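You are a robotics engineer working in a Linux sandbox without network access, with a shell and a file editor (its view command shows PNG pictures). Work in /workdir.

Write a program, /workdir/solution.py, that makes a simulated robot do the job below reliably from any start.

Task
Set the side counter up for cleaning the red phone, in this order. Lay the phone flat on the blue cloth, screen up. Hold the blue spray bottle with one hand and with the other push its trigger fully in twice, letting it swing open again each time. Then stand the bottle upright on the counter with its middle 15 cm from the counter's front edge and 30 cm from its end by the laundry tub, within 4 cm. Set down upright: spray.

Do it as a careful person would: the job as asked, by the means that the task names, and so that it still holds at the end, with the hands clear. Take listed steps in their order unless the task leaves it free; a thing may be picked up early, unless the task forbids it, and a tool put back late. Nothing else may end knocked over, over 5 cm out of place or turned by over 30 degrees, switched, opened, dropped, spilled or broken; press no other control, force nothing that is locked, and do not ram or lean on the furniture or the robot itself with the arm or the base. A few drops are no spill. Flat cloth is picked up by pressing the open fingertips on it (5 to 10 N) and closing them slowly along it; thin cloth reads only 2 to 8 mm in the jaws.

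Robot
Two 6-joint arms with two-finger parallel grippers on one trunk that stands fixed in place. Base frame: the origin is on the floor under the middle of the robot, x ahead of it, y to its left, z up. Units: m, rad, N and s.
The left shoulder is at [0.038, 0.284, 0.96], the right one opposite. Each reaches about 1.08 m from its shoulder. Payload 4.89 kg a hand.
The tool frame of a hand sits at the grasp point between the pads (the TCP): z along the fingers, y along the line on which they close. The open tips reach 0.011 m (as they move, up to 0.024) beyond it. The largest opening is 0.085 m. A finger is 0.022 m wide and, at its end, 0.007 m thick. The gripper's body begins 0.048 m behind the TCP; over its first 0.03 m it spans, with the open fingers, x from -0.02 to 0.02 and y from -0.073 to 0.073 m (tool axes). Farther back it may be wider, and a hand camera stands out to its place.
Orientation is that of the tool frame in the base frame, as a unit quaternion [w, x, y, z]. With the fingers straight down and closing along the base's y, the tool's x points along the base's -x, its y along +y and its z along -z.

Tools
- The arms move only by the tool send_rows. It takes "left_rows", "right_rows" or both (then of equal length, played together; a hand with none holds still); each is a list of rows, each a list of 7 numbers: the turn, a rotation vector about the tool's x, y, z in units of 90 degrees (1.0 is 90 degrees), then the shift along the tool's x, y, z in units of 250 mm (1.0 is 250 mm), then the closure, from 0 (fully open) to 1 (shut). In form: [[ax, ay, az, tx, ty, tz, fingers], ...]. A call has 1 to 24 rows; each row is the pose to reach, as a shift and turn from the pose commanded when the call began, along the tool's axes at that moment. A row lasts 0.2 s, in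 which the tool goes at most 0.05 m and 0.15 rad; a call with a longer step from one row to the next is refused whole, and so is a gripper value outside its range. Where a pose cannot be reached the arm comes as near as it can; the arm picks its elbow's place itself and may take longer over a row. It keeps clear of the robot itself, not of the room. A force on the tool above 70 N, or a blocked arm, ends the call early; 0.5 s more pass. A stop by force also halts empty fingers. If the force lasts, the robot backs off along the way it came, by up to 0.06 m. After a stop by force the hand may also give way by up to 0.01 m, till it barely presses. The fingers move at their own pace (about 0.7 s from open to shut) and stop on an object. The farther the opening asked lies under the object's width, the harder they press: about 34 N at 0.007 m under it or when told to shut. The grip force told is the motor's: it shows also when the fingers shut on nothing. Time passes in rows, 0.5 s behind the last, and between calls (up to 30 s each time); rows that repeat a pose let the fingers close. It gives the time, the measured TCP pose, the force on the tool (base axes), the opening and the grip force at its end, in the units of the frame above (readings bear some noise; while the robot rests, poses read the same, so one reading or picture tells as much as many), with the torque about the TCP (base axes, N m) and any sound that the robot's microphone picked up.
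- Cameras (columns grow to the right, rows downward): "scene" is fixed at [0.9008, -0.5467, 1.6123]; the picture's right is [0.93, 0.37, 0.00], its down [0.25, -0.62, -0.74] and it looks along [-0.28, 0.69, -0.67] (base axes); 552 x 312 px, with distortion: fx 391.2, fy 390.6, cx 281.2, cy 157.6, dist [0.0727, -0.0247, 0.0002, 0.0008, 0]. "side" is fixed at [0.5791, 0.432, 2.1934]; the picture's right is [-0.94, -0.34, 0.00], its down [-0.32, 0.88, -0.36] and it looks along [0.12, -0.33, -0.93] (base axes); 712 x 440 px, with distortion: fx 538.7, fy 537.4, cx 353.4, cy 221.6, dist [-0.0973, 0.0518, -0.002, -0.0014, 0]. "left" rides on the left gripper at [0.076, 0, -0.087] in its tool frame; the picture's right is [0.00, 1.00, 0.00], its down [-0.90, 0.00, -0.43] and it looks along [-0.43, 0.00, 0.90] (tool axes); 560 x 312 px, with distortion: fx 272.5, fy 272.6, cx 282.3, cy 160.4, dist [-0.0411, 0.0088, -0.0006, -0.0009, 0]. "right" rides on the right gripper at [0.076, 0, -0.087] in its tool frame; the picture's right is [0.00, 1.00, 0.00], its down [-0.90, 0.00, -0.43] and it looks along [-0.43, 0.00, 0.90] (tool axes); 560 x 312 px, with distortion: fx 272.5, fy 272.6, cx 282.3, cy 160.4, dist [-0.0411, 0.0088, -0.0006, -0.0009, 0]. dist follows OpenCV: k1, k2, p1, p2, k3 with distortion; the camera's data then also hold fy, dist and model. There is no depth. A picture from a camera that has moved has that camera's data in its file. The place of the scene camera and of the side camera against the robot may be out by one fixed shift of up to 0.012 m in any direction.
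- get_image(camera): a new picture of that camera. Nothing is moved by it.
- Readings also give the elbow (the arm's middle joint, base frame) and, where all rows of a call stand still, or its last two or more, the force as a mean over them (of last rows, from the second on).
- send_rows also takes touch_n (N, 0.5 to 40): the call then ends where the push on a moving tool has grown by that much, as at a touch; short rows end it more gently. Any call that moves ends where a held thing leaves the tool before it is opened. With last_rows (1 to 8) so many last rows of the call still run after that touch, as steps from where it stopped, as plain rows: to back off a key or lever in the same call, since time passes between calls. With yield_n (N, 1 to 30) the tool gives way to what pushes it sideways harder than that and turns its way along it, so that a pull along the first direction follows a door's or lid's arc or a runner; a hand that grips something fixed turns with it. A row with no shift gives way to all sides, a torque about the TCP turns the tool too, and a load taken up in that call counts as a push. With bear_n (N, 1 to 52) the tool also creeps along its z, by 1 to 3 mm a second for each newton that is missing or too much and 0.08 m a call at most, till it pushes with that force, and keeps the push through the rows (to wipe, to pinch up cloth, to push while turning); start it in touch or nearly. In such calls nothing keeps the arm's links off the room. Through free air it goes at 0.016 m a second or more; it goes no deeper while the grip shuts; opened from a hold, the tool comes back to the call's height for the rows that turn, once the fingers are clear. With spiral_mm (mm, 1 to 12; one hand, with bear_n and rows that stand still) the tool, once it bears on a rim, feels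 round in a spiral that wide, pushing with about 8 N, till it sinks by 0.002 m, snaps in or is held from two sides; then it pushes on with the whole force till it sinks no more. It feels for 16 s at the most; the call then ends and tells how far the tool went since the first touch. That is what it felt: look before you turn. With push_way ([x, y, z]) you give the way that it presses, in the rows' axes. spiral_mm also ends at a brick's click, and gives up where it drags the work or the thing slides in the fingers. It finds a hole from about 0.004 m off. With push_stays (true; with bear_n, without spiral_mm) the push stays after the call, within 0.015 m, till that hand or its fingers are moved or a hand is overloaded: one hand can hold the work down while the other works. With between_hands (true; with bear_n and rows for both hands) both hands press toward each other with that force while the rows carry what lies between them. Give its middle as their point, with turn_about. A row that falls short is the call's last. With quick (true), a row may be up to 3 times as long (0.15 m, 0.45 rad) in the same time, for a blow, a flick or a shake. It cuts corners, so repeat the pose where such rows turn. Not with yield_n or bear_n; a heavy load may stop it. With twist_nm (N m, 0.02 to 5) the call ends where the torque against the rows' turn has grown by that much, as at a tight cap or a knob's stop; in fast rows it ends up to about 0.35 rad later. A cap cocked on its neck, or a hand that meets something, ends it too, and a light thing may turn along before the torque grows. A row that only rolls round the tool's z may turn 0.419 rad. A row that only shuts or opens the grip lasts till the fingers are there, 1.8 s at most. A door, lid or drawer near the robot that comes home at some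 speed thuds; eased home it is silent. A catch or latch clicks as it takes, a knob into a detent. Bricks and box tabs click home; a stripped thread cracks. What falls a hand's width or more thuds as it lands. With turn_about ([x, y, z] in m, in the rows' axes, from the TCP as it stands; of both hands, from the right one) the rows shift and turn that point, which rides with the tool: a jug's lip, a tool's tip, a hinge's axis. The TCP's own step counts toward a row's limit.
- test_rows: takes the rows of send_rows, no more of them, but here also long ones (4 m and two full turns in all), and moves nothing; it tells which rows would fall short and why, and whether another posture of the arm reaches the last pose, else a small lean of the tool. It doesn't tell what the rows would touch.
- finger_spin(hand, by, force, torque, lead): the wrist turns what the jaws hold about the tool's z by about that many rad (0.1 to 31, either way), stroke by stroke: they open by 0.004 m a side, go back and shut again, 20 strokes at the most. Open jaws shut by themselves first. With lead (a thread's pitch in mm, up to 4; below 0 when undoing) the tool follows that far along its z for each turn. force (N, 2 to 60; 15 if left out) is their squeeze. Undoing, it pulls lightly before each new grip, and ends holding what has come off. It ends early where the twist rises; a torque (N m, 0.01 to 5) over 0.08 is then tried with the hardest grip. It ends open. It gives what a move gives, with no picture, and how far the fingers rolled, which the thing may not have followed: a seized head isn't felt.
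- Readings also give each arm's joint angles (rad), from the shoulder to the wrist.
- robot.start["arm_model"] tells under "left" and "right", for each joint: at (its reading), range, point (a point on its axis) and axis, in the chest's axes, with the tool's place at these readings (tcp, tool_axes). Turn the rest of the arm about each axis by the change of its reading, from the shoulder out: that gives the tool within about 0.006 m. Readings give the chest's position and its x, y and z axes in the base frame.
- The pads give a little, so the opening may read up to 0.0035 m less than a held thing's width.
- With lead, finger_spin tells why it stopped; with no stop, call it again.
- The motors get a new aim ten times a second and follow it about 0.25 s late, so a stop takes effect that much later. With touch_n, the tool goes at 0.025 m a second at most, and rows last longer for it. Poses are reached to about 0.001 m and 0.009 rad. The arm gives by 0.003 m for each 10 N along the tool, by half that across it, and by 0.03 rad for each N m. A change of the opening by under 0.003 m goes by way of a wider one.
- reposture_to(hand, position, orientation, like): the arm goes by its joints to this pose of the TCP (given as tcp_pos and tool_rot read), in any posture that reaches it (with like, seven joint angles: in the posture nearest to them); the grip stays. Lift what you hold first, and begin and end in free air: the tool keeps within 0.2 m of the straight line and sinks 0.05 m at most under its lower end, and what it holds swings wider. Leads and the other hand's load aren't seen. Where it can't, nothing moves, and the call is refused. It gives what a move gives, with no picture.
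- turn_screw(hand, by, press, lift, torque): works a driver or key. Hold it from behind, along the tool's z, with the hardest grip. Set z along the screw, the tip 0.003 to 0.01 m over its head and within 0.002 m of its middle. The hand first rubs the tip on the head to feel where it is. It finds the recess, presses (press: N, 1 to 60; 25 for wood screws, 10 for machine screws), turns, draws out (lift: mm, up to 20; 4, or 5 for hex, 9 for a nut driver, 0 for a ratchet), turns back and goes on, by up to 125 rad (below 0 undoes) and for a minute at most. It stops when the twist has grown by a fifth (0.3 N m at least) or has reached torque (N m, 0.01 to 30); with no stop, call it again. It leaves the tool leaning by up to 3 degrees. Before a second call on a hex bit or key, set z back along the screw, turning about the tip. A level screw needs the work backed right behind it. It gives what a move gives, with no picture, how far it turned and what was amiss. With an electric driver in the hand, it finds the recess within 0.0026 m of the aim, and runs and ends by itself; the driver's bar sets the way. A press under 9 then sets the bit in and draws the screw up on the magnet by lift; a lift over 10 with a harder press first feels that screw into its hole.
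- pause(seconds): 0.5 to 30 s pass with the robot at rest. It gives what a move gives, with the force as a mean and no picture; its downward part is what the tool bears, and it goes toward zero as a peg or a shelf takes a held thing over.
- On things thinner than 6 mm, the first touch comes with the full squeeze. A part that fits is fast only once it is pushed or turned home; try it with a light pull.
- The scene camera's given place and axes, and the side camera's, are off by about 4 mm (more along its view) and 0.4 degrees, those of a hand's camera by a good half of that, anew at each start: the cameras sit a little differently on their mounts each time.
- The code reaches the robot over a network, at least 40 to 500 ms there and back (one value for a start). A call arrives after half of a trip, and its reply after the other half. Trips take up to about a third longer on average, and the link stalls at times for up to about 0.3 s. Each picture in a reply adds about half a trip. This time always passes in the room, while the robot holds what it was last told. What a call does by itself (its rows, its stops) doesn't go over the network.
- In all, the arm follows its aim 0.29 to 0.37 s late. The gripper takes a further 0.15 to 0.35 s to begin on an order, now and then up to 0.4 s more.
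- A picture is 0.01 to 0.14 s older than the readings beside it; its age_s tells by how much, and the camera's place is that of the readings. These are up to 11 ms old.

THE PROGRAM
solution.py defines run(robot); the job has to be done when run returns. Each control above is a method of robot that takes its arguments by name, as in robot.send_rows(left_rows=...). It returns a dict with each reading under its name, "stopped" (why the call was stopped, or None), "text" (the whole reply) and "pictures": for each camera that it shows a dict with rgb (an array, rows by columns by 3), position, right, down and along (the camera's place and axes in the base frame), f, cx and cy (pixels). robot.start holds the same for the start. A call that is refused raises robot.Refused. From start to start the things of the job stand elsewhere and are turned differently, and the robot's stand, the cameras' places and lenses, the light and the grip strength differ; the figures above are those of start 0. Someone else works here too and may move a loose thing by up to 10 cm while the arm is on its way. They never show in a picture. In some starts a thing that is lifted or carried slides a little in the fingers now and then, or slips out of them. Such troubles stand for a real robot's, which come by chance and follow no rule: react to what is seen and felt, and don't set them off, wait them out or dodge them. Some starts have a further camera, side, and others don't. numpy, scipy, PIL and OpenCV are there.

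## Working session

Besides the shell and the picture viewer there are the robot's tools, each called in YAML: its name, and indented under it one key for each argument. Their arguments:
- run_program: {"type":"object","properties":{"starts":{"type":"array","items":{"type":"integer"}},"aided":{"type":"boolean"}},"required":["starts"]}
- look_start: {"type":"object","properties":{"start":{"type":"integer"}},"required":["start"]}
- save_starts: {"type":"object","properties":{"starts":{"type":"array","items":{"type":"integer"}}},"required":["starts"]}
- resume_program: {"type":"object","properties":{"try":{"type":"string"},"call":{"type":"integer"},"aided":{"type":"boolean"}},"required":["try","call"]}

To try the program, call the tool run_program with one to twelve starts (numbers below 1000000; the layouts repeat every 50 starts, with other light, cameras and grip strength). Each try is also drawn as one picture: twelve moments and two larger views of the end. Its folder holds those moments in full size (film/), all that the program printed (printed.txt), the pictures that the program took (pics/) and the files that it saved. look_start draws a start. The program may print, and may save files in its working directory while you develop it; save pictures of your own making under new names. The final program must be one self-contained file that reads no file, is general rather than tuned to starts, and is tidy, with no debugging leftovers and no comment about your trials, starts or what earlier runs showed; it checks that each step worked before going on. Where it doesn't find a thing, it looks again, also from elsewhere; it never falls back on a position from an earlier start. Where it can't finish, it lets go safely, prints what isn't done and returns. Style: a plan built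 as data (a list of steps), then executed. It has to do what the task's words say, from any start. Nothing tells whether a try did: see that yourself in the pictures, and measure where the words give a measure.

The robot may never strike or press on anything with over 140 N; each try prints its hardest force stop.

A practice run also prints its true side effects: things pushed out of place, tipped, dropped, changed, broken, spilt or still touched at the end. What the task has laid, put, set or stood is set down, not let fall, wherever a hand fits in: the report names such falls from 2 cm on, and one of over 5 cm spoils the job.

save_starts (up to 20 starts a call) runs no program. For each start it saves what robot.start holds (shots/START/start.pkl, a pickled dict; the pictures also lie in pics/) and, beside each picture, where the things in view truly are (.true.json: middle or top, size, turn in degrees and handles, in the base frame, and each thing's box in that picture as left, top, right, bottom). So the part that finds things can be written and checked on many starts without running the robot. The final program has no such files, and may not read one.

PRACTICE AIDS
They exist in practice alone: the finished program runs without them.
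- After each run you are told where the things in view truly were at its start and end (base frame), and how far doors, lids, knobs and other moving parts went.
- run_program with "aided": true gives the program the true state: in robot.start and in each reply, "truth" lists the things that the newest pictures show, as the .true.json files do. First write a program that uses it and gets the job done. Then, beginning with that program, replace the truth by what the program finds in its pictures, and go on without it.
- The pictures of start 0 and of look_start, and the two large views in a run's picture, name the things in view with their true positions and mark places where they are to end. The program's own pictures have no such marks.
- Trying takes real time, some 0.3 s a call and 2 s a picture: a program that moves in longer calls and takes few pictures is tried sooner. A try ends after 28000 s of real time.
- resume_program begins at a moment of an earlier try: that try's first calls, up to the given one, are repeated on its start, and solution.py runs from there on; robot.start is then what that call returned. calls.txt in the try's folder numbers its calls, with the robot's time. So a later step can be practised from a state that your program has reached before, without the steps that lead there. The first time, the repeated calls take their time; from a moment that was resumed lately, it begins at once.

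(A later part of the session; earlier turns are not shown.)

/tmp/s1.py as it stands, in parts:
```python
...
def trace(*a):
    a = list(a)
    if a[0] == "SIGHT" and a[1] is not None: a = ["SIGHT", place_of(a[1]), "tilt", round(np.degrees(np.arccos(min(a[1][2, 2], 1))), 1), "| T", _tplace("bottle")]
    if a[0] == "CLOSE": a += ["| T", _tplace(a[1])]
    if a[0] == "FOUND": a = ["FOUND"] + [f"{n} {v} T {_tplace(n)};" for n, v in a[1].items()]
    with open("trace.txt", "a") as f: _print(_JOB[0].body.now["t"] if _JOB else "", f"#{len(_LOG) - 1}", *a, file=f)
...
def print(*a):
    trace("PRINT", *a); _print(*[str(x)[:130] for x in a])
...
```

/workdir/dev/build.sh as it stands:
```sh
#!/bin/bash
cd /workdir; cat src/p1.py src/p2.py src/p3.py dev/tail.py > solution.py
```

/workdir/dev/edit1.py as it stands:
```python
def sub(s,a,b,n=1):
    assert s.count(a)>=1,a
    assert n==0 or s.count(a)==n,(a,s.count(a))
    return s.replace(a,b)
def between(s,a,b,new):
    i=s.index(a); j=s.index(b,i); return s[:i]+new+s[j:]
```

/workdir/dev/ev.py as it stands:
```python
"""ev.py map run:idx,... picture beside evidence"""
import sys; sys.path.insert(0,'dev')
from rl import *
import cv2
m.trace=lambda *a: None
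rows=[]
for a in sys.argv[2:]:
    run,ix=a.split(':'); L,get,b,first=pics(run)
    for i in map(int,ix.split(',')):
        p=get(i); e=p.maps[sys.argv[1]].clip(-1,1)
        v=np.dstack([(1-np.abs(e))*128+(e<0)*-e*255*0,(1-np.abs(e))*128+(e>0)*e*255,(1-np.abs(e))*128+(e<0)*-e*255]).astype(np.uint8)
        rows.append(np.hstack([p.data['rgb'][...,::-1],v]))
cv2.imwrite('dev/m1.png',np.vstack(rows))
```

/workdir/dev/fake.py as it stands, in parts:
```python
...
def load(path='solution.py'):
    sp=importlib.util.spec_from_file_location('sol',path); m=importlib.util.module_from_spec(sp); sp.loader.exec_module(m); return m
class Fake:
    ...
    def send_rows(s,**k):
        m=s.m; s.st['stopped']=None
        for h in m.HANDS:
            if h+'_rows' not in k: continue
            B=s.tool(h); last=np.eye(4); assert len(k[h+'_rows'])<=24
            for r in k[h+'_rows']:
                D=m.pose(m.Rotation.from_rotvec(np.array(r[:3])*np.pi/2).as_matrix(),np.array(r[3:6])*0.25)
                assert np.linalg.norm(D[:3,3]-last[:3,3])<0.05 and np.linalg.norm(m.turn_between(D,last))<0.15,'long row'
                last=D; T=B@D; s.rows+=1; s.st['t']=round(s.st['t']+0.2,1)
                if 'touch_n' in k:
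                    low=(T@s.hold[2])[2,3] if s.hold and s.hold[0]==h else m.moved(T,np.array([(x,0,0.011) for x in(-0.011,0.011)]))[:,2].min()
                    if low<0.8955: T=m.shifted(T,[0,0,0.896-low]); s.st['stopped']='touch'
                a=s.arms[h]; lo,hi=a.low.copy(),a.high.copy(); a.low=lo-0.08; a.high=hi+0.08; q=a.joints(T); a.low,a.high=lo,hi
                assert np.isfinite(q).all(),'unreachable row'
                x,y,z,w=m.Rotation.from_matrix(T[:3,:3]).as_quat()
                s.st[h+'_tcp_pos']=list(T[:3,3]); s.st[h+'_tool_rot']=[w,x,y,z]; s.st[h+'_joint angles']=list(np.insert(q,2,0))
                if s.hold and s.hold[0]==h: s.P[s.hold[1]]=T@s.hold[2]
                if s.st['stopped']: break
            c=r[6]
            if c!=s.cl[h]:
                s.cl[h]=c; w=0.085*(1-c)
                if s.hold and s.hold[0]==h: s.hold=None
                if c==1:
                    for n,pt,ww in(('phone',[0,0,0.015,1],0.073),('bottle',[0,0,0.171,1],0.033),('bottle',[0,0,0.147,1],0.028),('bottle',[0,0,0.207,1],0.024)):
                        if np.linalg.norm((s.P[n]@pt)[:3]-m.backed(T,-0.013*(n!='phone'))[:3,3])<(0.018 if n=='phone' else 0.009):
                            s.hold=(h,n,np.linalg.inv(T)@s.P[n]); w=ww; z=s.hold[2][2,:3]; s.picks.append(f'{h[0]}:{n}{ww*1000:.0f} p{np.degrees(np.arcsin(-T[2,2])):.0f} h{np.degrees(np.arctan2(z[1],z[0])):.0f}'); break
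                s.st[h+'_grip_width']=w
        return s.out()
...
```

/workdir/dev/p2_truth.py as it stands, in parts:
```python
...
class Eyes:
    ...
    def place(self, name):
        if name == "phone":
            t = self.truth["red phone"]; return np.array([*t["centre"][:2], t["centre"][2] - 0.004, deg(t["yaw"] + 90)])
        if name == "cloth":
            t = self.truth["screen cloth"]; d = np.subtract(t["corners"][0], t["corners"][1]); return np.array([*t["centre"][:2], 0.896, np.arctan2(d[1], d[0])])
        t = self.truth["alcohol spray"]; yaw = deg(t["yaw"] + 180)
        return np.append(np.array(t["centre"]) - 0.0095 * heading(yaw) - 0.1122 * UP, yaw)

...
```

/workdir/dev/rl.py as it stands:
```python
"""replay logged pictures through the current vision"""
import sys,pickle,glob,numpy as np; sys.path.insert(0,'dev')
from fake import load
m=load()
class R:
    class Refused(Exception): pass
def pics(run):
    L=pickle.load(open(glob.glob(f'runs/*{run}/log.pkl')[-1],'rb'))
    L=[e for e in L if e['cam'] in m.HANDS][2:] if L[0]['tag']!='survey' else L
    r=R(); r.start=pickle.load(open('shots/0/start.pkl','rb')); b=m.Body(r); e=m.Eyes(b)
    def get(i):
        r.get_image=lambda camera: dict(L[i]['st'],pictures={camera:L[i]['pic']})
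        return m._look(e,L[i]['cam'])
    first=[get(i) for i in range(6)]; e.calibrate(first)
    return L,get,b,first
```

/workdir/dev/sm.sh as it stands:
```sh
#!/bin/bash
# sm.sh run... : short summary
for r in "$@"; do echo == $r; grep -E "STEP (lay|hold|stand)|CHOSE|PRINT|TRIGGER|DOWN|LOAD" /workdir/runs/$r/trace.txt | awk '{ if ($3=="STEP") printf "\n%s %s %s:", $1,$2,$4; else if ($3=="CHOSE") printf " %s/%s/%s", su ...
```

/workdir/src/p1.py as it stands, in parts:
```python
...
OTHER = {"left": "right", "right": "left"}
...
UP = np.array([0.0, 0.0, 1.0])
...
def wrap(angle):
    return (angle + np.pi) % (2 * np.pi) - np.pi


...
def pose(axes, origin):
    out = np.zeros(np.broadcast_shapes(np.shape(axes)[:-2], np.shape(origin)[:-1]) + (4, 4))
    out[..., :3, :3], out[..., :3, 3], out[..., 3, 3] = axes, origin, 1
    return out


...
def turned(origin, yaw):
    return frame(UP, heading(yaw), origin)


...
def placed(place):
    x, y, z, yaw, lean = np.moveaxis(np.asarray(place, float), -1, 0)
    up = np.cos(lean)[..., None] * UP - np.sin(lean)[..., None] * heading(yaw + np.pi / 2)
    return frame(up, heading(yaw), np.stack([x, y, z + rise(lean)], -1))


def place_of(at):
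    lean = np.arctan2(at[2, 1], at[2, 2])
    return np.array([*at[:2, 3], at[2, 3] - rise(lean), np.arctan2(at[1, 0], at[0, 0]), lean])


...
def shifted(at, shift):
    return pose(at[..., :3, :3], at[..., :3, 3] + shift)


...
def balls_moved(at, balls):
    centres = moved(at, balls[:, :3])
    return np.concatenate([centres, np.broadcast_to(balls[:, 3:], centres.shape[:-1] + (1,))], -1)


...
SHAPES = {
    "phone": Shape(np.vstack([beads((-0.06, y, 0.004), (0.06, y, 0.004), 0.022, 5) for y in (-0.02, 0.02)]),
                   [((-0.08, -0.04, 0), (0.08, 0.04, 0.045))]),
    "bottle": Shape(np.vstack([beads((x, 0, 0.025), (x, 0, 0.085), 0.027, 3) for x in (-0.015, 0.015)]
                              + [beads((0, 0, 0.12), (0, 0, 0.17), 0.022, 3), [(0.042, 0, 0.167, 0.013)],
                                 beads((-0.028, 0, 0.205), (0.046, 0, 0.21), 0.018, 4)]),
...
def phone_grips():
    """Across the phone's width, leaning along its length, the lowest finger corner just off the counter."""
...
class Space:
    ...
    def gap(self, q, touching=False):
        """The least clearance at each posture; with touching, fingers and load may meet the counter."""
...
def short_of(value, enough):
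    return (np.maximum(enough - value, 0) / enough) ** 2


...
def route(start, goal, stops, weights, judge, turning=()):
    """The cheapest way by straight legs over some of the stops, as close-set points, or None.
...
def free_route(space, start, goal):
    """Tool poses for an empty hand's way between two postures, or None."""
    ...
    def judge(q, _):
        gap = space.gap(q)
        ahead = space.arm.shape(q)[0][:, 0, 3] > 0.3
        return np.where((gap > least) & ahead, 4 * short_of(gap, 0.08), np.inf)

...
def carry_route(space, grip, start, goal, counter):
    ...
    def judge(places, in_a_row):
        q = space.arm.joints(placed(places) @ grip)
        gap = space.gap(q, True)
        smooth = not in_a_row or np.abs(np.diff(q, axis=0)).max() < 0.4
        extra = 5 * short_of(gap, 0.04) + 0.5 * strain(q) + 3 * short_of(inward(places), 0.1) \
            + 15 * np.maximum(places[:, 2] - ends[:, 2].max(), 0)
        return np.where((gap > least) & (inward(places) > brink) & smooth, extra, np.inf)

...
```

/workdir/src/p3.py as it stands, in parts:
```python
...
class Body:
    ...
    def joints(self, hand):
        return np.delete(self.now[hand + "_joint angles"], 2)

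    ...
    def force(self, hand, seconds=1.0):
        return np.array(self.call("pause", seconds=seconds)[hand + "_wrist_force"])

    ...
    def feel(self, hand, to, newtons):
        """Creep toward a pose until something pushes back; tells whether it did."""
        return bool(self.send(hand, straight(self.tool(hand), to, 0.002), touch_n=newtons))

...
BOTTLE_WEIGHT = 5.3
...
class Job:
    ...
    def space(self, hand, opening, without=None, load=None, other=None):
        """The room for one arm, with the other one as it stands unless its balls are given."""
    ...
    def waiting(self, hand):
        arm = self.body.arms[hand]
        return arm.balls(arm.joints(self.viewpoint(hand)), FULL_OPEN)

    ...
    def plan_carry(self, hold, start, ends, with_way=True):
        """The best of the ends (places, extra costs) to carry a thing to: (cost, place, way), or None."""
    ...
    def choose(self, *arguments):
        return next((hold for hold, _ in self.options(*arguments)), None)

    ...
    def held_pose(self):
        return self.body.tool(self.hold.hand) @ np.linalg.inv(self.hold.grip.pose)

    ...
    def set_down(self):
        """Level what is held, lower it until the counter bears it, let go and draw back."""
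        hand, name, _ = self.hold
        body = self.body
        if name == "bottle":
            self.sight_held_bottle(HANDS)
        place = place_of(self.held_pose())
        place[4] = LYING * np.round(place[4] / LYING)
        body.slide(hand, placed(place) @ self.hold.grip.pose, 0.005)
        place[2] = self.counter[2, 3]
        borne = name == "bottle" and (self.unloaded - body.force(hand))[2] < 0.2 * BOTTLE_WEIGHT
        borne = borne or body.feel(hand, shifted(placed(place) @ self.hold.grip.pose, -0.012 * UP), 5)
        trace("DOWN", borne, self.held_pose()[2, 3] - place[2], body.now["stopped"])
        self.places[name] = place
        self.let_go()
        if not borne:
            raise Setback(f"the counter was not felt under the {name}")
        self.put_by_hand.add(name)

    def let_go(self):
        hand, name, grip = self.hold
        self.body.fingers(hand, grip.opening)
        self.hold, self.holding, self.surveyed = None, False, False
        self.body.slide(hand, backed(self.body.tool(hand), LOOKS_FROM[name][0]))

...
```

View /workdir/dev/m1.png

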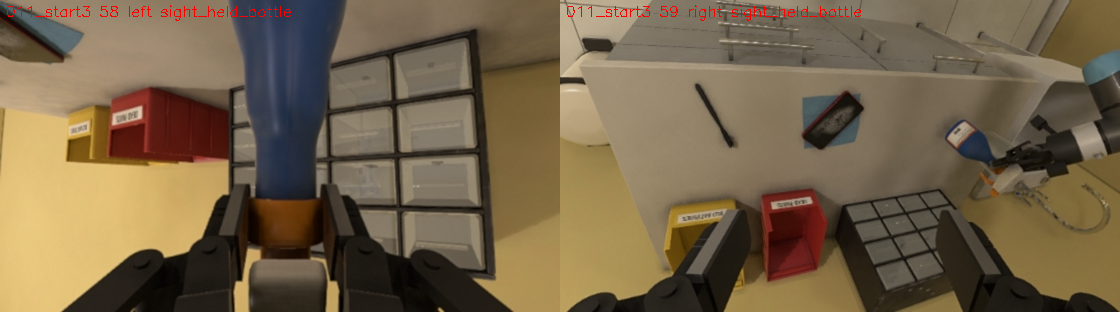

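```bash
cd /workdir && export OMP_NUM_THREADS=1 OPENBLAS_NUM_THREADS=1 && grep -h -B3 " DOWN" runs/01[01]_*/trace.txt | grep SIGHT | cut -c1-140; cat > dev/rt.py <<'EOF'
import sys; sys.path.insert(0,'dev')
from fake import *
m=load(); m.trace=lambda *a: None
f=Fake(m,13); j=m.Job(f); j.counter=m.turned([0.6,0.51+f.dy,0.896],0.0)
rng=np.random.default_rng(0)
j.places={'cloth':np.array([0.721,-0.166,0.896,0.1,0]),'phone':np.array([0.792,0.159,0.896,-0.969,0]),'bottle':np.array([0.848,-0.058,0.897,1.964,0])}
h=j.choose('phone',m.phone_grips(),[j.cloth_ends],4.5); print(h.hand,h.grip.pose[:3,2])
for k in range(10):
    s=j.places['phone']+[*rng.normal(size=3)*0.002,0,0]*np.array(k>0); t=time.time(); p=j.plan_carry(h,s,j.cloth_ends)
    if p is None: print('none',time.time()-t); continue
    sp=j.space(h.hand,h.grip.width,'phone',m.balls_moved(np.linalg.inv(h.grip.pose),m.SHAPES['phone'].balls),j.waiting(m.OTHER[h.hand]))
    pl=np.array([m.place_of(w@np.linalg.inv(h.grip.pose)) for w in p[2]])
    print(round(p[0],2),p[1].round(2),len(p[2]),'gap',sp.gap(sp.arm.joints(p[2]),True).min().round(3),'minx',pl[:,0].min().round(3),'maxz',pl[:,2].max().round(3),round(time.time()-t,1))
EOF
python dev/rt.py
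```

```text
193.5 #28 SIGHT [ 0.774  0.13   0.924 -1.295  0.18 ] tilt 10.7 | T [ 0.774  0.132  0.923 -1.291  0.168]
380.5 #45 SIGHT [ 0.748  0.219  0.924 -0.999  0.038] tilt 2.2 | T [ 0.747  0.219  0.922 -1.08   0.032]
379.4 #58 SIGHT None
644.5 #101 SIGHT [ 0.654  0.1    0.902 -1.038 -1.433] tilt 82.1 | T [ 0.653  0.102  0.896 -1.049 -1.4  ]
732.9 #112 SIGHT [ 0.709  0.119  0.923 -1.294  0.209] tilt 12.0 | T [ 0.707  0.119  0.923 -1.26   0.19 ]
930.6 #129 SIGHT [ 0.751  0.271  0.927 -1.086  0.025] tilt 1.5 | T [ 0.75   0.274  0.926 -1.08   0.032]
180.0 #28 SIGHT [ 0.663  0.043  0.901 -0.683 -1.434] tilt 82.2 | T [ 0.66   0.044  0.897 -0.695 -1.414]
265.2 #39 SIGHT [ 0.708  0.138  0.923 -1.324  0.208] tilt 11.9 | T [ 0.706  0.139  0.922 -1.355  0.181]
436.3 #56 SIGHT [ 0.753  0.222  0.926 -1.342  0.019] tilt 1.4 | T [ 0.754  0.225  0.925 -1.317  0.028]
181.0 #28 SIGHT [ 0.727 -0.004  0.926  1.309 -0.304] tilt 18.5 | T [ 0.724 -0.006  0.926  1.244 -0.287]
349.1 #45 SIGHT [0.749 0.208 0.925 1.34  0.002] tilt 0.3 | T [0.747 0.206 0.926 1.257 0.   ]
68.2 #12 SIGHT [ 0.94  -0.069  0.926  1.081  0.029] tilt 2.0 | T [ 0.939 -0.073  0.928  1.047  0.   ]
328.9 #39 SIGHT [ 0.753  0.205  0.926  1.06  -0.001] tilt 2.4 | T [0.747 0.2   0.926 1.065 0.   ]
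213.0 #32 SIGHT [ 0.821 -0.009  0.912  1.565  0.003] tilt 0.3 | T [ 0.822 -0.01   0.912  1.571  0.   ]
394.3 #49 SIGHT [0.755 0.216 0.927 1.337 0.011] tilt 4.4 | T [0.751 0.208 0.925 1.308 0.02 ]
86.1 #12 SIGHT [ 0.885  0.051  0.929 -0.724  0.015] tilt 2.4 | T [ 0.88   0.054  0.93  -0.785 -0.   ]
318.7 #39 SIGHT [ 0.748  0.212  0.923 -0.792  0.03 ] tilt 1.7 | T [ 0.749  0.215  0.922 -0.835  0.043]
85.5 #12 SIGHT [ 0.94  -0.071  0.928 -0.739  0.004] tilt 0.9 | T [ 0.939 -0.069  0.929 -0.855 -0.   ]
458.3 #59 SIGHT [ 0.759  0.209  0.926 -0.492  0.02 ] tilt 4.9 | T [ 0.745  0.214  0.925 -0.559 -0.   ]
132.0 #22 SIGHT [0.685 0.113 0.926 1.316 0.005] tilt 0.4 | T [0.685 0.112 0.927 1.309 0.   ]
303.1 #39 SIGHT [ 0.758  0.259  0.926  1.373 -0.028] tilt 1.7 | T [ 0.756  0.251  0.926  1.337 -0.031]
170.4 #22 SIGHT [ 0.885  0.064  0.926 -1.287  0.025] tilt 1.4 | T [ 0.883  0.064  0.927 -1.344 -0.   ]
383.8 #39 SIGHT [ 0.751  0.216  0.923 -0.488  0.018] tilt 1.4 | T [ 0.745  0.217  0.925 -0.559 -0.   ]
left [ 0.208  0.    -0.978]
0.55 [ 0.72 -0.17  0.9  -1.47  0.  ] 50 gap 0.036 minx 0.674 maxz 0.928 2.6
none 5.482084035873413
0.36 [ 0.72 -0.17  0.9  -0.95  0.  ] 50 gap 0.031 minx 0.675 maxz 0.928 2.2
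none 6.351252317428589
0.36 [ 0.72 -0.17  0.9  -0.95  0.  ] 49 gap 0.03 minx 0.671 maxz 0.928 1.6
none 4.826666593551636
none 4.9076244831085205
0.94 [ 0.72 -0.17  0.9   0.36  0.  ] 56 gap 0.036 minx 0.651 maxz 0.928 5.1
0.94 [ 0.72 -0.17  0.9   0.36  0.  ] 57 gap 0.036 minx 0.651 maxz 0.928 4.6
0.36 [ 0.72 -0.17  0.9  -0.95  0.  ] 49 gap 0.028 minx 0.673 maxz 0.928 1.6
```

```bash
cd /workdir && export OMP_NUM_THREADS=1 OPENBLAS_NUM_THREADS=1 && cp solution.py dev/old/before_route.py && python - <<'EOF'
import sys; sys.path.insert(0,'dev')
from edit1 import *
s=open('src/p1.py').read()
s=between(s,"def route(","def free_route(",'''def route(start, goal, stops, weights, judge, turning=()):
    """The cheapest way by straight legs over some of the stops, as close-set points, or None.

    judge gives each point's extra cost, infinite where it is barred; turning lists the angles that wrap.
    """
    def step(a, b):
        out = b - a
        out[..., list(turning)] = wrap(out[..., list(turning)])
        return out

    def leg(a, b):
        count = int(np.linalg.norm(step(a, b) * weights) / 0.008) + 2
        return a + step(a, b) * np.linspace(0, 1, count)[:, None]

    def search(nodes, guess):
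        """The nodes on the best way from the first to the last; a leg is judged only once it seems to lie on it."""
        lengths = np.linalg.norm(step(nodes[:, None], nodes[None]) * weights, axis=-1) + 0.01
        costs, judged = lengths * guess(lengths), set()
        for _ in range(80):
            total, before = dijkstra(costs, indices=0, return_predecessors=True)
            if not np.isfinite(total[-1]):
                break
            path = [len(nodes) - 1]
            while path[0]:
                path.insert(0, before[path[0]])
            fresh = set(zip(path, path[1:])) - judged
            if not fresh:
                return nodes[path]
            for a, b in fresh:
                costs[a, b] = max(costs[a, b], lengths[a, b] * (1 + judge(leg(nodes[a], nodes[b]), True).mean()))
            judged |= fresh
        return None

    extra = judge(stops, False)
    free = np.isfinite(extra)
    extra = np.pad(extra[free], 1, mode="constant")
    rough = search(np.vstack([start, stops[free], goal]),
                   lambda lengths: (1 + (extra + extra[:, None]) / 2) * (1 + lengths / 0.1))
    if rough is None:
        return None
    smooth = search(rough, lambda _: 1)
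    nodes = rough if smooth is None else smooth
    return np.vstack([leg(a, b)[1:] for a, b in zip(nodes, nodes[1:])])


''')
open('src/p1.py','w').write(s)
EOF
dev/build.sh; python dev/rt.py
```

```text
left [ 0.208  0.    -0.978]
0.36 [ 0.72 -0.17  0.9  -0.95  0.  ] 47 gap 0.015 minx 0.702 maxz 0.928 0.2
0.36 [ 0.72 -0.17  0.9  -0.95  0.  ] 47 gap 0.015 minx 0.702 maxz 0.928 0.2
0.36 [ 0.72 -0.17  0.9  -0.95  0.  ] 47 gap 0.014 minx 0.703 maxz 0.928 0.2
0.36 [ 0.72 -0.17  0.9  -0.95  0.  ] 47 gap 0.016 minx 0.701 maxz 0.928 0.3
0.36 [ 0.72 -0.17  0.9  -0.95  0.  ] 47 gap 0.017 minx 0.699 maxz 0.928 0.2
0.36 [ 0.72 -0.17  0.9  -0.95  0.  ] 47 gap 0.015 minx 0.701 maxz 0.928 0.2
0.36 [ 0.72 -0.17  0.9  -0.95  0.  ] 47 gap 0.015 minx 0.702 maxz 0.928 0.2
0.36 [ 0.72 -0.17  0.9  -0.95  0.  ] 47 gap 0.013 minx 0.703 maxz 0.928 0.2
0.36 [ 0.72 -0.17  0.9  -0.95  0.  ] 47 gap 0.014 minx 0.703 maxz 0.928 0.2
0.36 [ 0.72 -0.17  0.9  -0.95  0.  ] 47 gap 0.016 minx 0.701 maxz 0.928 0.2
```

```bash
cd /workdir && export OMP_NUM_THREADS=1 OPENBLAS_NUM_THREADS=1 && python - <<'EOF'
import sys; sys.path.insert(0,'dev')
from edit1 import *
s=open('src/p1.py').read()
s=sub(s,"extra = 5 * short_of(gap, 0.04) +","extra = 15 * short_of(gap, 0.05) +")
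s=sub(s,"4 * short_of(gap, 0.08), np.inf)","8 * short_of(gap, 0.08), np.inf)")
s=sub(s,'np.pad(extra[free], 1, mode="constant")','np.pad(extra[free], 1)')
open('src/p1.py','w').write(s)
s=open('src/p3.py').read()
s=sub(s,'''        borne = name == "bottle" and (self.unloaded - body.force(hand))[2] < 0.2 * BOTTLE_WEIGHT
        borne = borne or body.feel(hand, shifted(placed(place) @ self.hold.grip.pose, -0.012 * UP), 5)
        trace("DOWN", borne, self.held_pose()[2, 3] - place[2], body.now["stopped"])
''','''        borne = self.lower_to(place)
        trace("DOWN", borne, place_of(self.held_pose())[2] - place[2], body.now["stopped"])
''')
s=sub(s,'''    def let_go(self):''','''    def lower_to(self, place):
        """Lower what is held until the counter bears it; a touch well above the counter counts only if it recurs."""
        hand, name, grip = self.hold
        for _ in range(3):
            if name == "bottle" and (self.unloaded - self.body.force(hand))[2] < 0.2 * BOTTLE_WEIGHT:
                break
            if not self.body.feel(hand, shifted(placed(place) @ grip.pose, -0.012 * UP), 5):
                return False
            if place_of(self.held_pose())[2] < place[2] + 0.008:
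                break
        return True

    def let_go(self):''')
open('src/p3.py','w').write(s)
EOF
dev/build.sh; python dev/rt.py; sed -i 's/np.arcsin(-T\[2,2\])/np.arcsin(np.clip(-T[2,2],-1,1))/' dev/fake.py; timeout 500 python dev/fake.py rand 0 100 > /tmp/r1.txt; wc -l /tmp/r1.txt; grep -E "\['" /tmp/r1.txt; awk '{print $3}' /tmp/r1.txt | tr -d s | sort -n | tail -5; grep -c bottle28 /tmp/r1.txt
```

```text
left [ 0.208  0.    -0.978]
0.36 [ 0.72 -0.17  0.9  -0.95  0.  ] 49 gap 0.037 minx 0.687 maxz 0.946 0.4
0.36 [ 0.72 -0.17  0.9  -0.95  0.  ] 49 gap 0.037 minx 0.687 maxz 0.947 0.4
0.36 [ 0.72 -0.17  0.9  -0.95  0.  ] 50 gap 0.036 minx 0.687 maxz 0.945 0.4
0.36 [ 0.72 -0.17  0.9  -0.95  0.  ] 49 gap 0.038 minx 0.687 maxz 0.946 0.3
0.36 [ 0.72 -0.17  0.9  -0.95  0.  ] 49 gap 0.039 minx 0.687 maxz 0.944 0.3
0.36 [ 0.72 -0.17  0.9  -0.95  0.  ] 49 gap 0.038 minx 0.687 maxz 0.946 0.3
0.36 [ 0.72 -0.17  0.9  -0.95  0.  ] 50 gap 0.037 minx 0.687 maxz 0.946 0.3
0.36 [ 0.72 -0.17  0.9  -0.95  0.  ] 49 gap 0.035 minx 0.687 maxz 0.947 0.3
0.36 [ 0.72 -0.17  0.9  -0.95  0.  ] 49 gap 0.036 minx 0.687 maxz 0.945 0.3
0.36 [ 0.72 -0.17  0.9  -0.95  0.  ] 49 gap 0.038 minx 0.687 maxz 0.947 0.3
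58 /tmp/r1.txt
5 25 30s ph [0.95 0.21 1.68] bo [0.68 0.   2.62 0.  ]  |  ['lay the phone on the cloth: no way to bring the phone to the cloth', 'Not done: lay the phone on the cloth; hold the bottle; push the trigger fully in twice; stand the bottle in its place']
36
39
40
40
42
3
```

```bash
cd /workdir && sed -i 's/+ 15 \* np.maximum(places\[:, 2\] - ends/+ 80 * np.maximum(places[:, 2] - ends/' src/p1.py && dev/build.sh && OMP_NUM_THREADS=1 python dev/rt.py | head -4
```

```text
left [ 0.208  0.    -0.978]
0.36 [ 0.72 -0.17  0.9  -0.95  0.  ] 53 gap 0.049 minx 0.685 maxz 0.928 0.3
0.36 [ 0.72 -0.17  0.9  -0.95  0.  ] 53 gap 0.049 minx 0.685 maxz 0.928 0.3
0.36 [ 0.72 -0.17  0.9  -0.95  0.  ] 53 gap 0.049 minx 0.686 maxz 0.928 0.3
```

run_program:
  starts: [16,17,18,19,51,56,57,60]
  aided: true

```text
start 16: the program ran to its end; ended at 265 s after 158 calls; force stops 0; side effects: none; picture: runs/012_start16/film.png
truly, at the start (base frame, m): red phone middle [0.643, 0.138, 0.9], turned -160.0 degrees; screen cloth middle [0.722, -0.166, 0.897]; alcohol spray middle [0.886, 0.087, 1.008], turned 132.0 degrees; alcohol spray trigger middle [0.906, 0.064, 1.076], turned to -0.0 degrees (shut 0.0, open 20.0); side counter top [0.78, 0.13, 0.896], turned 0.0 degrees; measuring jug middle [0.738, 0.42, 0.968], turned 90.0 degrees
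truly, at the end (base frame, m): red phone middle [0.721, -0.169, 0.901], turned -158.0 degrees; screen cloth middle [0.722, -0.166, 0.896]; alcohol spray middle [0.753, 0.214, 1.008], turned 133.0 degrees; alcohol spray trigger middle [0.774, 0.192, 1.076], turned to -0.0 degrees (shut 0.0, open 20.0); side counter top [0.78, 0.13, 0.896], turned 0.0 degrees
truly, parts that move: alcohol spray trigger turns from 0 (shut) to 20 (open) degrees: -0 at the start, -0 to 20 on the way, -0 at the end; supply cupboard drawer slides from 0 (shut) to 475 (open) mm: 0 at the start, 0 to 0 on the way, 0 at the end; bottom third parts cabinet drawer slides from 0 (shut) to 125 (open) mm: 0 at the start, 0 to 0 on the way, 0 at the end; third third parts cabinet drawer slides from 0 (shut) to 125 (open) mm: 0 at the start, 0 to 0 on the way, 0 at the end; bottom second parts cabinet drawer slides from 0 (shut) to 125 (open) mm: 0 at the start, 0 to 0 on the way, 0 at the end; third second parts cabinet drawer slides from 0 (shut) to 125 (open) mm: 0 at the start, 0 to 0 on the way, 0 at the end; bottom right parts cabinet drawer slides from 0 (shut) to 125 (open) mm: 0 at the start, 0 to 0 on the way, 0 at the end; top stock unit drawer slides from 0 (shut) to 475 (open) mm: 0 at the start, 0 to 0 on the way, 0 at the end
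The job is done.

start 17: the program ran to its end; ended at 371 s after 202 calls; force stops 0; side effects: none; picture: runs/012_start17/film.png
truly, at the start (base frame, m): red phone middle [0.893, 0.151, 0.9], turned -102.0 degrees; screen cloth middle [0.722, -0.166, 0.897]; alcohol spray middle [0.656, 0.054, 1.008], turned 83.0 degrees; alcohol spray trigger middle [0.652, 0.023, 1.076], turned to -0.0 degrees (shut 0.0, open 20.0); side counter top [0.78, 0.13, 0.896], turned 0.0 degrees; antistatic brush middle [0.7, -0.42, 0.903], turned 20.0 degrees; measuring jug middle [0.832, 0.42, 0.968], turned 90.0 degrees
truly, at the end (base frame, m): red phone middle [0.721, -0.167, 0.901], turned -114.0 degrees; screen cloth middle [0.722, -0.166, 0.896]; alcohol spray middle [0.758, 0.209, 1.008], turned 134.0 degrees; alcohol spray trigger middle [0.779, 0.187, 1.076], turned to -0.0 degrees (shut 0.0, open 20.0); side counter top [0.78, 0.13, 0.896], turned 0.0 degrees
truly, parts that move: alcohol spray trigger turns from 0 (shut) to 20 (open) degrees: -0 at the start, -0 to 20 on the way, -0 at the end; supply cupboard drawer slides from 0 (shut) to 475 (open) mm: 0 at the start, 0 to 0 on the way, 0 at the end; top second parts cabinet drawer slides from 0 (shut) to 125 (open) mm: 0 at the start, 0 to 0 on the way, 0 at the end; top third parts cabinet drawer slides from 0 (shut) to 125 (open) mm: 0 at the start, 0 to 0 on the way, 0 at the end; second second parts cabinet drawer slides from 0 (shut) to 125 (open) mm: 0 at the start, 0 to 0 on the way, 0 at the end; second third parts cabinet drawer slides from 0 (shut) to 125 (open) mm: 0 at the start, 0 to 0 on the way, 0 at the end; third third parts cabinet drawer slides from 0 (shut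) to 125 (open) mm: 0 at the start, 0 to 0 on the way, 0 at the end; third second parts cabinet drawer slides from 0 (shut) to 125 (open) mm: 0 at the start, 0 to 0 on the way, 0 at the end
The job is done.

start 18: the program ran to its end; ended at 299 s after 188 calls; force stops 0; side effects: none; picture: runs/012_start18/film.png
truly, at the start (base frame, m): red phone middle [0.733, -0.026, 0.9], turned -72.0 degrees; screen cloth middle [0.722, -0.216, 0.897]; alcohol spray middle [0.931, 0.005, 1.008], turned 5.0 degrees; alcohol spray trigger middle [0.9, 0.003, 1.076], turned to -0.0 degrees (shut 0.0, open 20.0); side counter top [0.78, 0.08, 0.896], turned 0.0 degrees; antistatic brush middle [0.7, -0.47, 0.903], turned 20.0 degrees
truly, at the end (base frame, m): red phone middle [0.722, -0.215, 0.901], turned -68.0 degrees; screen cloth middle [0.722, -0.216, 0.896]; alcohol spray middle [0.754, 0.166, 1.008], turned 150.0 degrees; alcohol spray trigger middle [0.781, 0.151, 1.076], turned to -0.0 degrees (shut 0.0, open 20.0); side counter top [0.78, 0.08, 0.896], turned 0.0 degrees
truly, parts that move: alcohol spray trigger turns from 0 (shut) to 20 (open) degrees: -0 at the start, -0 to 20 on the way, -0 at the end; supply cupboard drawer slides from 0 (shut) to 475 (open) mm: 0 at the start, 0 to 0 on the way, 0 at the end; third right parts cabinet drawer slides from 0 (shut) to 125 (open) mm: 0 at the start, 0 to 0 on the way, 0 at the end; third third parts cabinet drawer slides from 0 (shut) to 125 (open) mm: 0 at the start, 0 to 0 on the way, 0 at the end; bottom right parts cabinet drawer slides from 0 (shut) to 125 (open) mm: 0 at the start, 0 to 0 on the way, 0 at the end; bottom third parts cabinet drawer slides from 0 (shut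) to 125 (open) mm: 0 at the start, 0 to 0 on the way, 0 at the end; second right parts cabinet drawer slides from 0 (shut) to 125 (open) mm: 0 at the start, 0 to 0 on the way, 0 at the end; second third parts cabinet drawer slides from 0 (shut) to 125 (open) mm: 0 at the start, 0 to 0 on the way, 0 at the end
The job is done.

start 19: the program ran to its end; ended at 406 s after 229 calls; force stops 0; side effects: none; picture: runs/012_start19/film.png
truly, at the start (base frame, m): red phone middle [0.909, -0.024, 0.9], turned -163.0 degrees; screen cloth middle [0.722, -0.216, 0.897]; alcohol spray middle [0.895, 0.199, 1.008], turned 71.0 degrees; alcohol spray trigger middle [0.885, 0.17, 1.076], turned to -0.0 degrees (shut 0.0, open 20.0); side counter top [0.78, 0.08, 0.896], turned 0.0 degrees; measuring jug middle [0.805, 0.37, 0.968], turned 90.0 degrees; antistatic brush middle [0.7, -0.47, 0.903], turned 20.0 degrees
truly, at the end (base frame, m): red phone middle [0.72, -0.219, 0.901], turned -158.0 degrees; screen cloth middle [0.722, -0.216, 0.896]; alcohol spray middle [0.751, 0.156, 1.008], turned 149.0 degrees; alcohol spray trigger middle [0.778, 0.141, 1.076], turned to -0.0 degrees (shut 0.0, open 20.0); side counter top [0.78, 0.08, 0.896], turned 0.0 degrees
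truly, parts that move: alcohol spray trigger turns from 0 (shut) to 20 (open) degrees: -0 at the start, -0 to 20 on the way, -0 at the end; third third parts cabinet drawer slides from 0 (shut) to 125 (open) mm: 0 at the start, 0 to 0 on the way, 0 at the end; bottom third parts cabinet drawer slides from 0 (shut) to 125 (open) mm: 0 at the start, 0 to 0 on the way, 0 at the end; third right parts cabinet drawer slides from 0 (shut) to 125 (open) mm: 0 at the start, 0 to 0 on the way, 0 at the end; second third parts cabinet drawer slides from 0 (shut) to 125 (open) mm: 0 at the start, 0 to 0 on the way, 0 at the end; bottom right parts cabinet drawer slides from 0 (shut) to 125 (open) mm: 0 at the start, 0 to 0 on the way, 0 at the end; third second parts cabinet drawer slides from 0 (shut) to 125 (open) mm: 0 at the start, 0 to 0 on the way, 0 at the end; second right parts cabinet drawer slides from 0 (shut) to 125 (open) mm: 0 at the start, 0 to 0 on the way, 0 at the end
hold the bottle: the bottle is not where it was
make safe: the left hand fell short
hold the bottle: the bottle is not where it was
make safe: the left hand fell short
The job is done.

start 51: the program ran to its end; ended at 265 s after 164 calls; force stops 0; side effects: none; picture: runs/012_start51/film.png
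truly, at the start (base frame, m): red phone middle [0.67, 0.166, 0.9], turned 2.0 degrees; screen cloth middle [0.722, -0.166, 0.897]; alcohol spray middle [0.893, 0.085, 1.008], turned -133.0 degrees; alcohol spray trigger middle [0.914, 0.107, 1.076], turned to -0.0 degrees (shut 0.0, open 20.0); side counter top [0.78, 0.13, 0.896], turned 0.0 degrees; measuring jug middle [0.806, 0.42, 0.968], turned 90.0 degrees; antistatic brush middle [0.7, -0.42, 0.903], turned 20.0 degrees
truly, at the end (base frame, m): red phone middle [0.721, -0.167, 0.901], turned 7.0 degrees; screen cloth middle [0.722, -0.166, 0.896]; alcohol spray middle [0.756, 0.215, 1.008], turned -137.0 degrees; alcohol spray trigger middle [0.778, 0.236, 1.076], turned to -0.0 degrees (shut 0.0, open 20.0); side counter top [0.78, 0.13, 0.896], turned 0.0 degrees
truly, parts that move: alcohol spray trigger turns from 0 (shut) to 20 (open) degrees: -0 at the start, -0 to 20 on the way, -0 at the end; supply cupboard drawer slides from 0 (shut) to 475 (open) mm: 0 at the start, 0 to 0 on the way, 0 at the end; third second parts cabinet drawer slides from 0 (shut) to 125 (open) mm: 0 at the start, 0 to 0 on the way, 0 at the end; bottom second parts cabinet drawer slides from 0 (shut) to 125 (open) mm: 0 at the start, 0 to 0 on the way, 0 at the end; second second parts cabinet drawer slides from 0 (shut) to 125 (open) mm: 0 at the start, 0 to 0 on the way, 0 at the end; third third parts cabinet drawer slides from 0 (shut) to 125 (open) mm: 0 at the start, 0 to 0 on the way, 0 at the end; bottom third parts cabinet drawer slides from 0 (shut) to 125 (open) mm: 0 at the start, 0 to 0 on the way, 0 at the end; bottom left parts cabinet drawer slides from 0 (shut) to 125 (open) mm: 0 at the start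, 0 to 0 on the way, 0 at the end
The job is done.

start 56: the program ran to its end; ended at 348 s after 200 calls; force stops 0; side effects: none; picture: runs/012_start56/film.png
truly, at the start (base frame, m): red phone middle [0.759, 0.086, 0.9], turned -22.0 degrees; screen cloth middle [0.722, -0.166, 0.897]; alcohol spray middle [0.891, 0.04, 1.008], turned -134.0 degrees; alcohol spray trigger middle [0.912, 0.062, 1.076], turned to -0.0 degrees (shut 0.0, open 20.0); side counter top [0.78, 0.13, 0.896], turned 0.0 degrees; antistatic brush middle [0.7, -0.42, 0.903], turned 20.0 degrees
truly, at the end (base frame, m): red phone middle [0.72, -0.167, 0.901], turned 6.0 degrees; screen cloth middle [0.722, -0.166, 0.896]; alcohol spray middle [0.752, 0.214, 1.008], turned -137.0 degrees; alcohol spray trigger middle [0.775, 0.235, 1.076], turned to -0.0 degrees (shut 0.0, open 20.0); side counter top [0.78, 0.13, 0.896], turned 0.0 degrees
truly, parts that move: alcohol spray trigger turns from 0 (shut) to 20 (open) degrees: -0 at the start, -0 to 20 on the way, -0 at the end; supply cupboard drawer slides from 0 (shut) to 475 (open) mm: 0 at the start, 0 to 0 on the way, 0 at the end; third third parts cabinet drawer slides from 0 (shut) to 125 (open) mm: 0 at the start, 0 to 0 on the way, 0 at the end; third second parts cabinet drawer slides from 0 (shut) to 125 (open) mm: 0 at the start, 0 to 0 on the way, 0 at the end; bottom third parts cabinet drawer slides from 0 (shut) to 125 (open) mm: 0 at the start, 0 to 0 on the way, 0 at the end; second third parts cabinet drawer slides from 0 (shut) to 125 (open) mm: 0 at the start, 0 to 0 on the way, 0 at the end; bottom second parts cabinet drawer slides from 0 (shut) to 125 (open) mm: 0 at the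 start, 0 to 0 on the way, 0 at the end; second second parts cabinet drawer slides from 0 (shut) to 125 (open) mm: 0 at the start, 0 to 0 on the way, 0 at the end
lay the phone on the cloth: the phone is not where it was
lay the phone on the cloth: the phone is not where it was
The job is done.

start 57: the program ran to its end; ended at 337 s after 195 calls; force stops 0; side effects: none; picture: runs/012_start57/film.png
truly, at the start (base frame, m): red phone middle [0.663, 0.203, 0.9], turned 71.0 degrees; screen cloth middle [0.722, -0.166, 0.897]; alcohol spray middle [0.896, 0.036, 1.008], turned -76.0 degrees; alcohol spray trigger middle [0.889, 0.066, 1.076], turned to -0.0 degrees (shut 0.0, open 20.0); side counter top [0.78, 0.13, 0.896], turned 0.0 degrees; measuring jug middle [0.864, 0.42, 0.968], turned 90.0 degrees
truly, at the end (base frame, m): red phone middle [0.719, -0.166, 0.901], turned 66.0 degrees; screen cloth middle [0.722, -0.166, 0.896]; alcohol spray middle [0.751, 0.21, 1.008], turned -106.0 degrees; alcohol spray trigger middle [0.759, 0.239, 1.076], turned to -0.0 degrees (shut 0.0, open 20.0); side counter top [0.78, 0.13, 0.896], turned 0.0 degrees
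truly, parts that move: alcohol spray trigger turns from 0 (shut) to 20 (open) degrees: -0 at the start, -0 to 20 on the way, -0 at the end; supply cupboard drawer slides from 0 (shut) to 475 (open) mm: 0 at the start, 0 to 0 on the way, 0 at the end; bottom second parts cabinet drawer slides from 0 (shut) to 125 (open) mm: 0 at the start, 0 to 0 on the way, 0 at the end; bottom left parts cabinet drawer slides from 0 (shut) to 125 (open) mm: 0 at the start, 0 to 0 on the way, 0 at the end; third second parts cabinet drawer slides from 0 (shut) to 125 (open) mm: 0 at the start, 0 to 0 on the way, 0 at the end; bottom third parts cabinet drawer slides from 0 (shut) to 125 (open) mm: 0 at the start, 0 to 0 on the way, 0 at the end; third third parts cabinet drawer slides from 0 (shut) to 125 (open) mm: 0 at the start, 0 to 0 on the way, 0 at the end; third left parts cabinet drawer slides from 0 (shut) to 125 (open) mm: 0 at the start, 0 to 0 on the way, 0 at the end
The job is done.

start 60: the program ran to its end; ended at 291 s after 187 calls; force stops 0; side effects: none; picture: runs/012_start60/film.png
truly, at the start (base frame, m): red phone middle [0.873, 0.187, 0.9], turned -142.0 degrees; screen cloth middle [0.722, -0.166, 0.897]; alcohol spray middle [0.918, 0.042, 1.008], turned 153.0 degrees; alcohol spray trigger middle [0.945, 0.028, 1.076], turned to -0.0 degrees (shut 0.0, open 20.0); side counter top [0.78, 0.13, 0.896], turned 0.0 degrees; measuring jug middle [0.837, 0.42, 0.968], turned 90.0 degrees; supply cupboard drawer middle [0.826, 0.252, 0.78], slid to 0.0 (shut 0.0, open 0.475)
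truly, at the end (base frame, m): red phone middle [0.719, -0.165, 0.901], turned -129.0 degrees; screen cloth middle [0.722, -0.166, 0.896]; alcohol spray middle [0.756, 0.203, 1.008], turned 147.0 degrees; alcohol spray trigger middle [0.782, 0.186, 1.076], turned to -0.0 degrees (shut 0.0, open 20.0); side counter top [0.78, 0.13, 0.896], turned 0.0 degrees
truly, parts that move: alcohol spray trigger turns from 0 (shut) to 20 (open) degrees: -0 at the start, -0 to 20 on the way, -0 at the end; supply cupboard drawer slides from 0 (shut) to 475 (open) mm: 0 at the start, 0 to 0 on the way, 0 at the end; third second parts cabinet drawer slides from 0 (shut) to 125 (open) mm: 0 at the start, 0 to 0 on the way, 0 at the end; third left parts cabinet drawer slides from 0 (shut) to 125 (open) mm: 0 at the start, 0 to 0 on the way, 0 at the end; bottom second parts cabinet drawer slides from 0 (shut) to 125 (open) mm: 0 at the start, 0 to 0 on the way, 0 at the end; second second parts cabinet drawer slides from 0 (shut) to 125 (open) mm: 0 at the start, 0 to 0 on the way, 0 at the end; bottom left parts cabinet drawer slides from 0 (shut) to 125 (open) mm: 0 at the start, 0 to 0 on the way, 0 at the end; second left parts cabinet drawer slides from 0 (shut) to 125 (open) mm: 0 at the start, 0 to 0 on the way, 0 at the end
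lay the phone on the cloth: the phone is not where it was
The job is done.
```

```bash
cd /workdir && dev/sm.sh 012_start{16,17,18,19,51,56,57,60} | grep -v '^$' | cut -c1-200 | grep -vE "^==|hold: b/./[0-9.]+ L[0-9.]+ L[0-9.]+ L[0-9.]+ T20.0 L[0-9.]+ T20.0$|stand: L[0-9.]+ DT-?[0-5] " ; for r in 19 56 60; do echo == $r; grep -E -B3 -A3 "not where" runs/012_start$r/trace.txt | grep -vE "STEP|FOUND" | cut -c1-150; done
```

```text
13.6 #5 lay: p/r/0.32 L1.7 L1.6 DT1
13.8 #5 lay: p/l/0.54 p/l/0.86 p/l/0.91 p/l/2.14 p/r/3.94 p/r/7.04 b/l/2.36 L4.6 L5.5 DT-2
110.8 #16 lay: p/l/0.54 L0.5 L1.4 DT1
12.0 #5 lay: p/r/0.2 L2.4 L1.9 DT1
74.2 #15 hold: b/r/1.31 L4.9 L5.5 DT2
12.5 #5 lay: p/l/3.36 L1.1 L1.7 DT1
90.8 #15 hold: b/r/3.05 L5.1 L4.7 DT0
168.9 #26 hold: b/l/0.47 [178.8 #27 PRINT hold the bottle: the bottle is not where it was] [184.5 #27 PRINT make safe: the left hand fell short]
198.4 #31 hold: b/l/0.48 [210.3 #32 PRINT hold the bottle: the bottle is not where it was] [215.9 #32 PRINT make safe: the left hand fell short]
13.0 #5 lay: p/r/0.4 L0.8 L1.6 DT1
13.6 #5 lay: p/l/0.77 [30.3 #8 PRINT lay the phone on the cloth: the phone is not where it was]
54.0 #14 lay: p/l/0.78 [67.3 #17 PRINT lay the phone on the cloth: the phone is not where it was]
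90.7 #23 lay: p/l/0.77 L1.4 L0.8 DT1
307.5 #44 stand: L4.3 DT26 [347.6 #50 PRINT The job is done.]
13.6 #5 lay: p/l/0.52 L1.9 L2.4 DT1
91.4 #15 hold: b/l/1.04 L5.5 L4.7 DT0
11.3 #5 lay: p/l/0.52 [26.0 #7 PRINT lay the phone on the cloth: the phone is not where it was]
45.9 #13 lay: p/l/0.7 L1.9 L2.0 DT5
== 19
168.9 #26 CHOSE bottle left 0.47
178.8 #27 Q ('bottle', 0.87, -0.8, 2700, 138)
178.8 #27 CLOSE bottle None | T [ 0.68   0.081  0.896 -2.112  0.   ]
178.8 #27 PRINT hold the bottle: the bottle is not where it was
184.5 #27 PRINT make safe: the left hand fell short
198.4 #31 Q ('bottle', 0.81, 0.77, 3106, 2749)
--
198.4 #31 CHOSE bottle left 0.48
210.3 #32 Q ('bottle', 0.88, -0.95, 2692, 129)
210.3 #32 CLOSE bottle None | T [ 0.68   0.081  0.896 -2.112  0.   ]
210.3 #32 PRINT hold the bottle: the bottle is not where it was
215.9 #32 PRINT make safe: the left hand fell short
231.3 #36 Q ('bottle', 0.82, 0.78, 3123, 2758)
== 56
28.4 #7 CLOSE phone [0.759 0.092 0.898 1.165 0.   ] | T [0.759 0.086 0.896 1.187 0.   ]
30.3 #8 Q ('phone', 0.08, 0.89)
30.3 #8 CLOSE phone None | T [0.759 0.086 0.896 1.187 0.   ]
30.3 #8 PRINT lay the phone on the cloth: the phone is not where it was
36.3 #10 Q ('bottle', 0.99, -0.17, 5169, 54)
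36.3 #10 Q ('bottle', 0.94, -1.0, 4701, 280)
36.3 #10 Q ('phone', 0.71, 0.74)
--
65.3 #16 CLOSE phone [0.759 0.092 0.898 1.165 0.   ] | T [0.759 0.086 0.896 1.187 0.   ]
67.3 #17 Q ('phone', 0.14, 0.87)
67.3 #17 CLOSE phone None | T [0.759 0.086 0.896 1.187 0.   ]
67.3 #17 PRINT lay the phone on the cloth: the phone is not where it was
73.3 #19 Q ('bottle', 0.99, -0.67, 4987, 79)
73.3 #19 Q ('bottle', 0.94, -1.0, 4822, 250)
73.3 #19 Q ('phone', 0.72, 0.75)
== 60
23.7 #6 CLOSE phone [ 0.873  0.188  0.896 -0.894  0.   ] | T [ 0.873  0.187  0.896 -0.908  0.   ]
26.0 #7 Q ('phone', -0.31, 0.92)
26.0 #7 CLOSE phone None | T [ 0.931  0.228  0.896 -0.716  0.   ]
26.0 #7 PRINT lay the phone on the cloth: the phone is not where it was
31.8 #9 Q ('bottle', 1.0, 0.75, 2992, 415)
31.8 #9 Q ('bottle', 0.67, 0.23, 2403, 161)
31.8 #9 Q ('phone', 0.95, 0.96)
```

```bash
cd /workdir && export OMP_NUM_THREADS=1 && grep -E "^3[0-9][0-9]\." runs/012_start56/trace.txt | grep -v " Q " | cut -c1-200; tail -26 runs/012_start56/calls.txt | head -14 | tr '\n' ';'; grep -E "Q \('phone|TOUCH" runs/012_start56/trace.txt | head -20 | cut -d' ' -f2- | tr '\n' ';'; python dev/ev.py phone 012_start56:7,8,27
```

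```text
307.5 #44 STEP stand the bottle in its place
310.4 #44 GRIP 0.0329
313.7 #44 GRIP 0.0329
317.0 #44 GRIP 0.0329
318.8 #44 LOAD 4.300000000000001
318.8 #44 GRIP 0.0329
318.8 #46 SIGHT [0.745 0.211 0.924 0.829 0.056] tilt 4.2 | T [0.745 0.21  0.923 0.733 0.063]
327.7 #46 DOWN True 0.025561835392112098 None
332.7 #46 STEP look the counter over, hands clear
347.6 #50 FOUND bottle [0.744 0.207 0.897 0.73  0.   ] T [0.745 0.208 0.896 0.75  0.   ]; phone [ 0.719 -0.167  0.896 -1.466  0.   ] T [ 0.72  -0.167  0.897  1.676  0.   ]; cloth [ 0.721 -0.168  0.896
347.6 #50 PRINT The job is done.
175 298.4 s send_rows;176 298.6 s get_image;177 301.9 s send_rows;178 305.6 s send_rows;179 307.5 s send_rows;180 310.4 s send_rows;181 313.7 s send_rows;182 317.0 s send_rows;183 318.8 s pause;184 319.0 s get_image;185 319.4 s get_image;186 322.2 s send_rows;187 324.0 s pause;188 325.9 s send_rows;#5 Q ('phone', 0.89, 0.85);#6 Q ('phone', 0.75, 0.88);#7 Q ('phone', 0.44, 0.86);#8 Q ('phone', 0.08, 0.89);#10 Q ('phone', 0.71, 0.74);#14 Q ('phone', 0.87, 0.85);#15 Q ('phone', 0.7, 0.88);#16 Q ('phone', 0.51, 0.88);#17 Q ('phone', 0.14, 0.87);#19 Q ('phone', 0.72, 0.75);#23 Q ('phone', 0.9, 0.87);#24 Q ('phone', 0.88, 0.89);#25 Q ('phone', 0.87, 0.89);#26 Q ('phone', 0.89, 0.73);#26 TOUCH 0.8958386124644651;#27 Q ('phone', 0.93, 0.69);#33 Q ('phone', 0.89, 0.93);#50 Q ('phone', 0.91, 0.95);
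```

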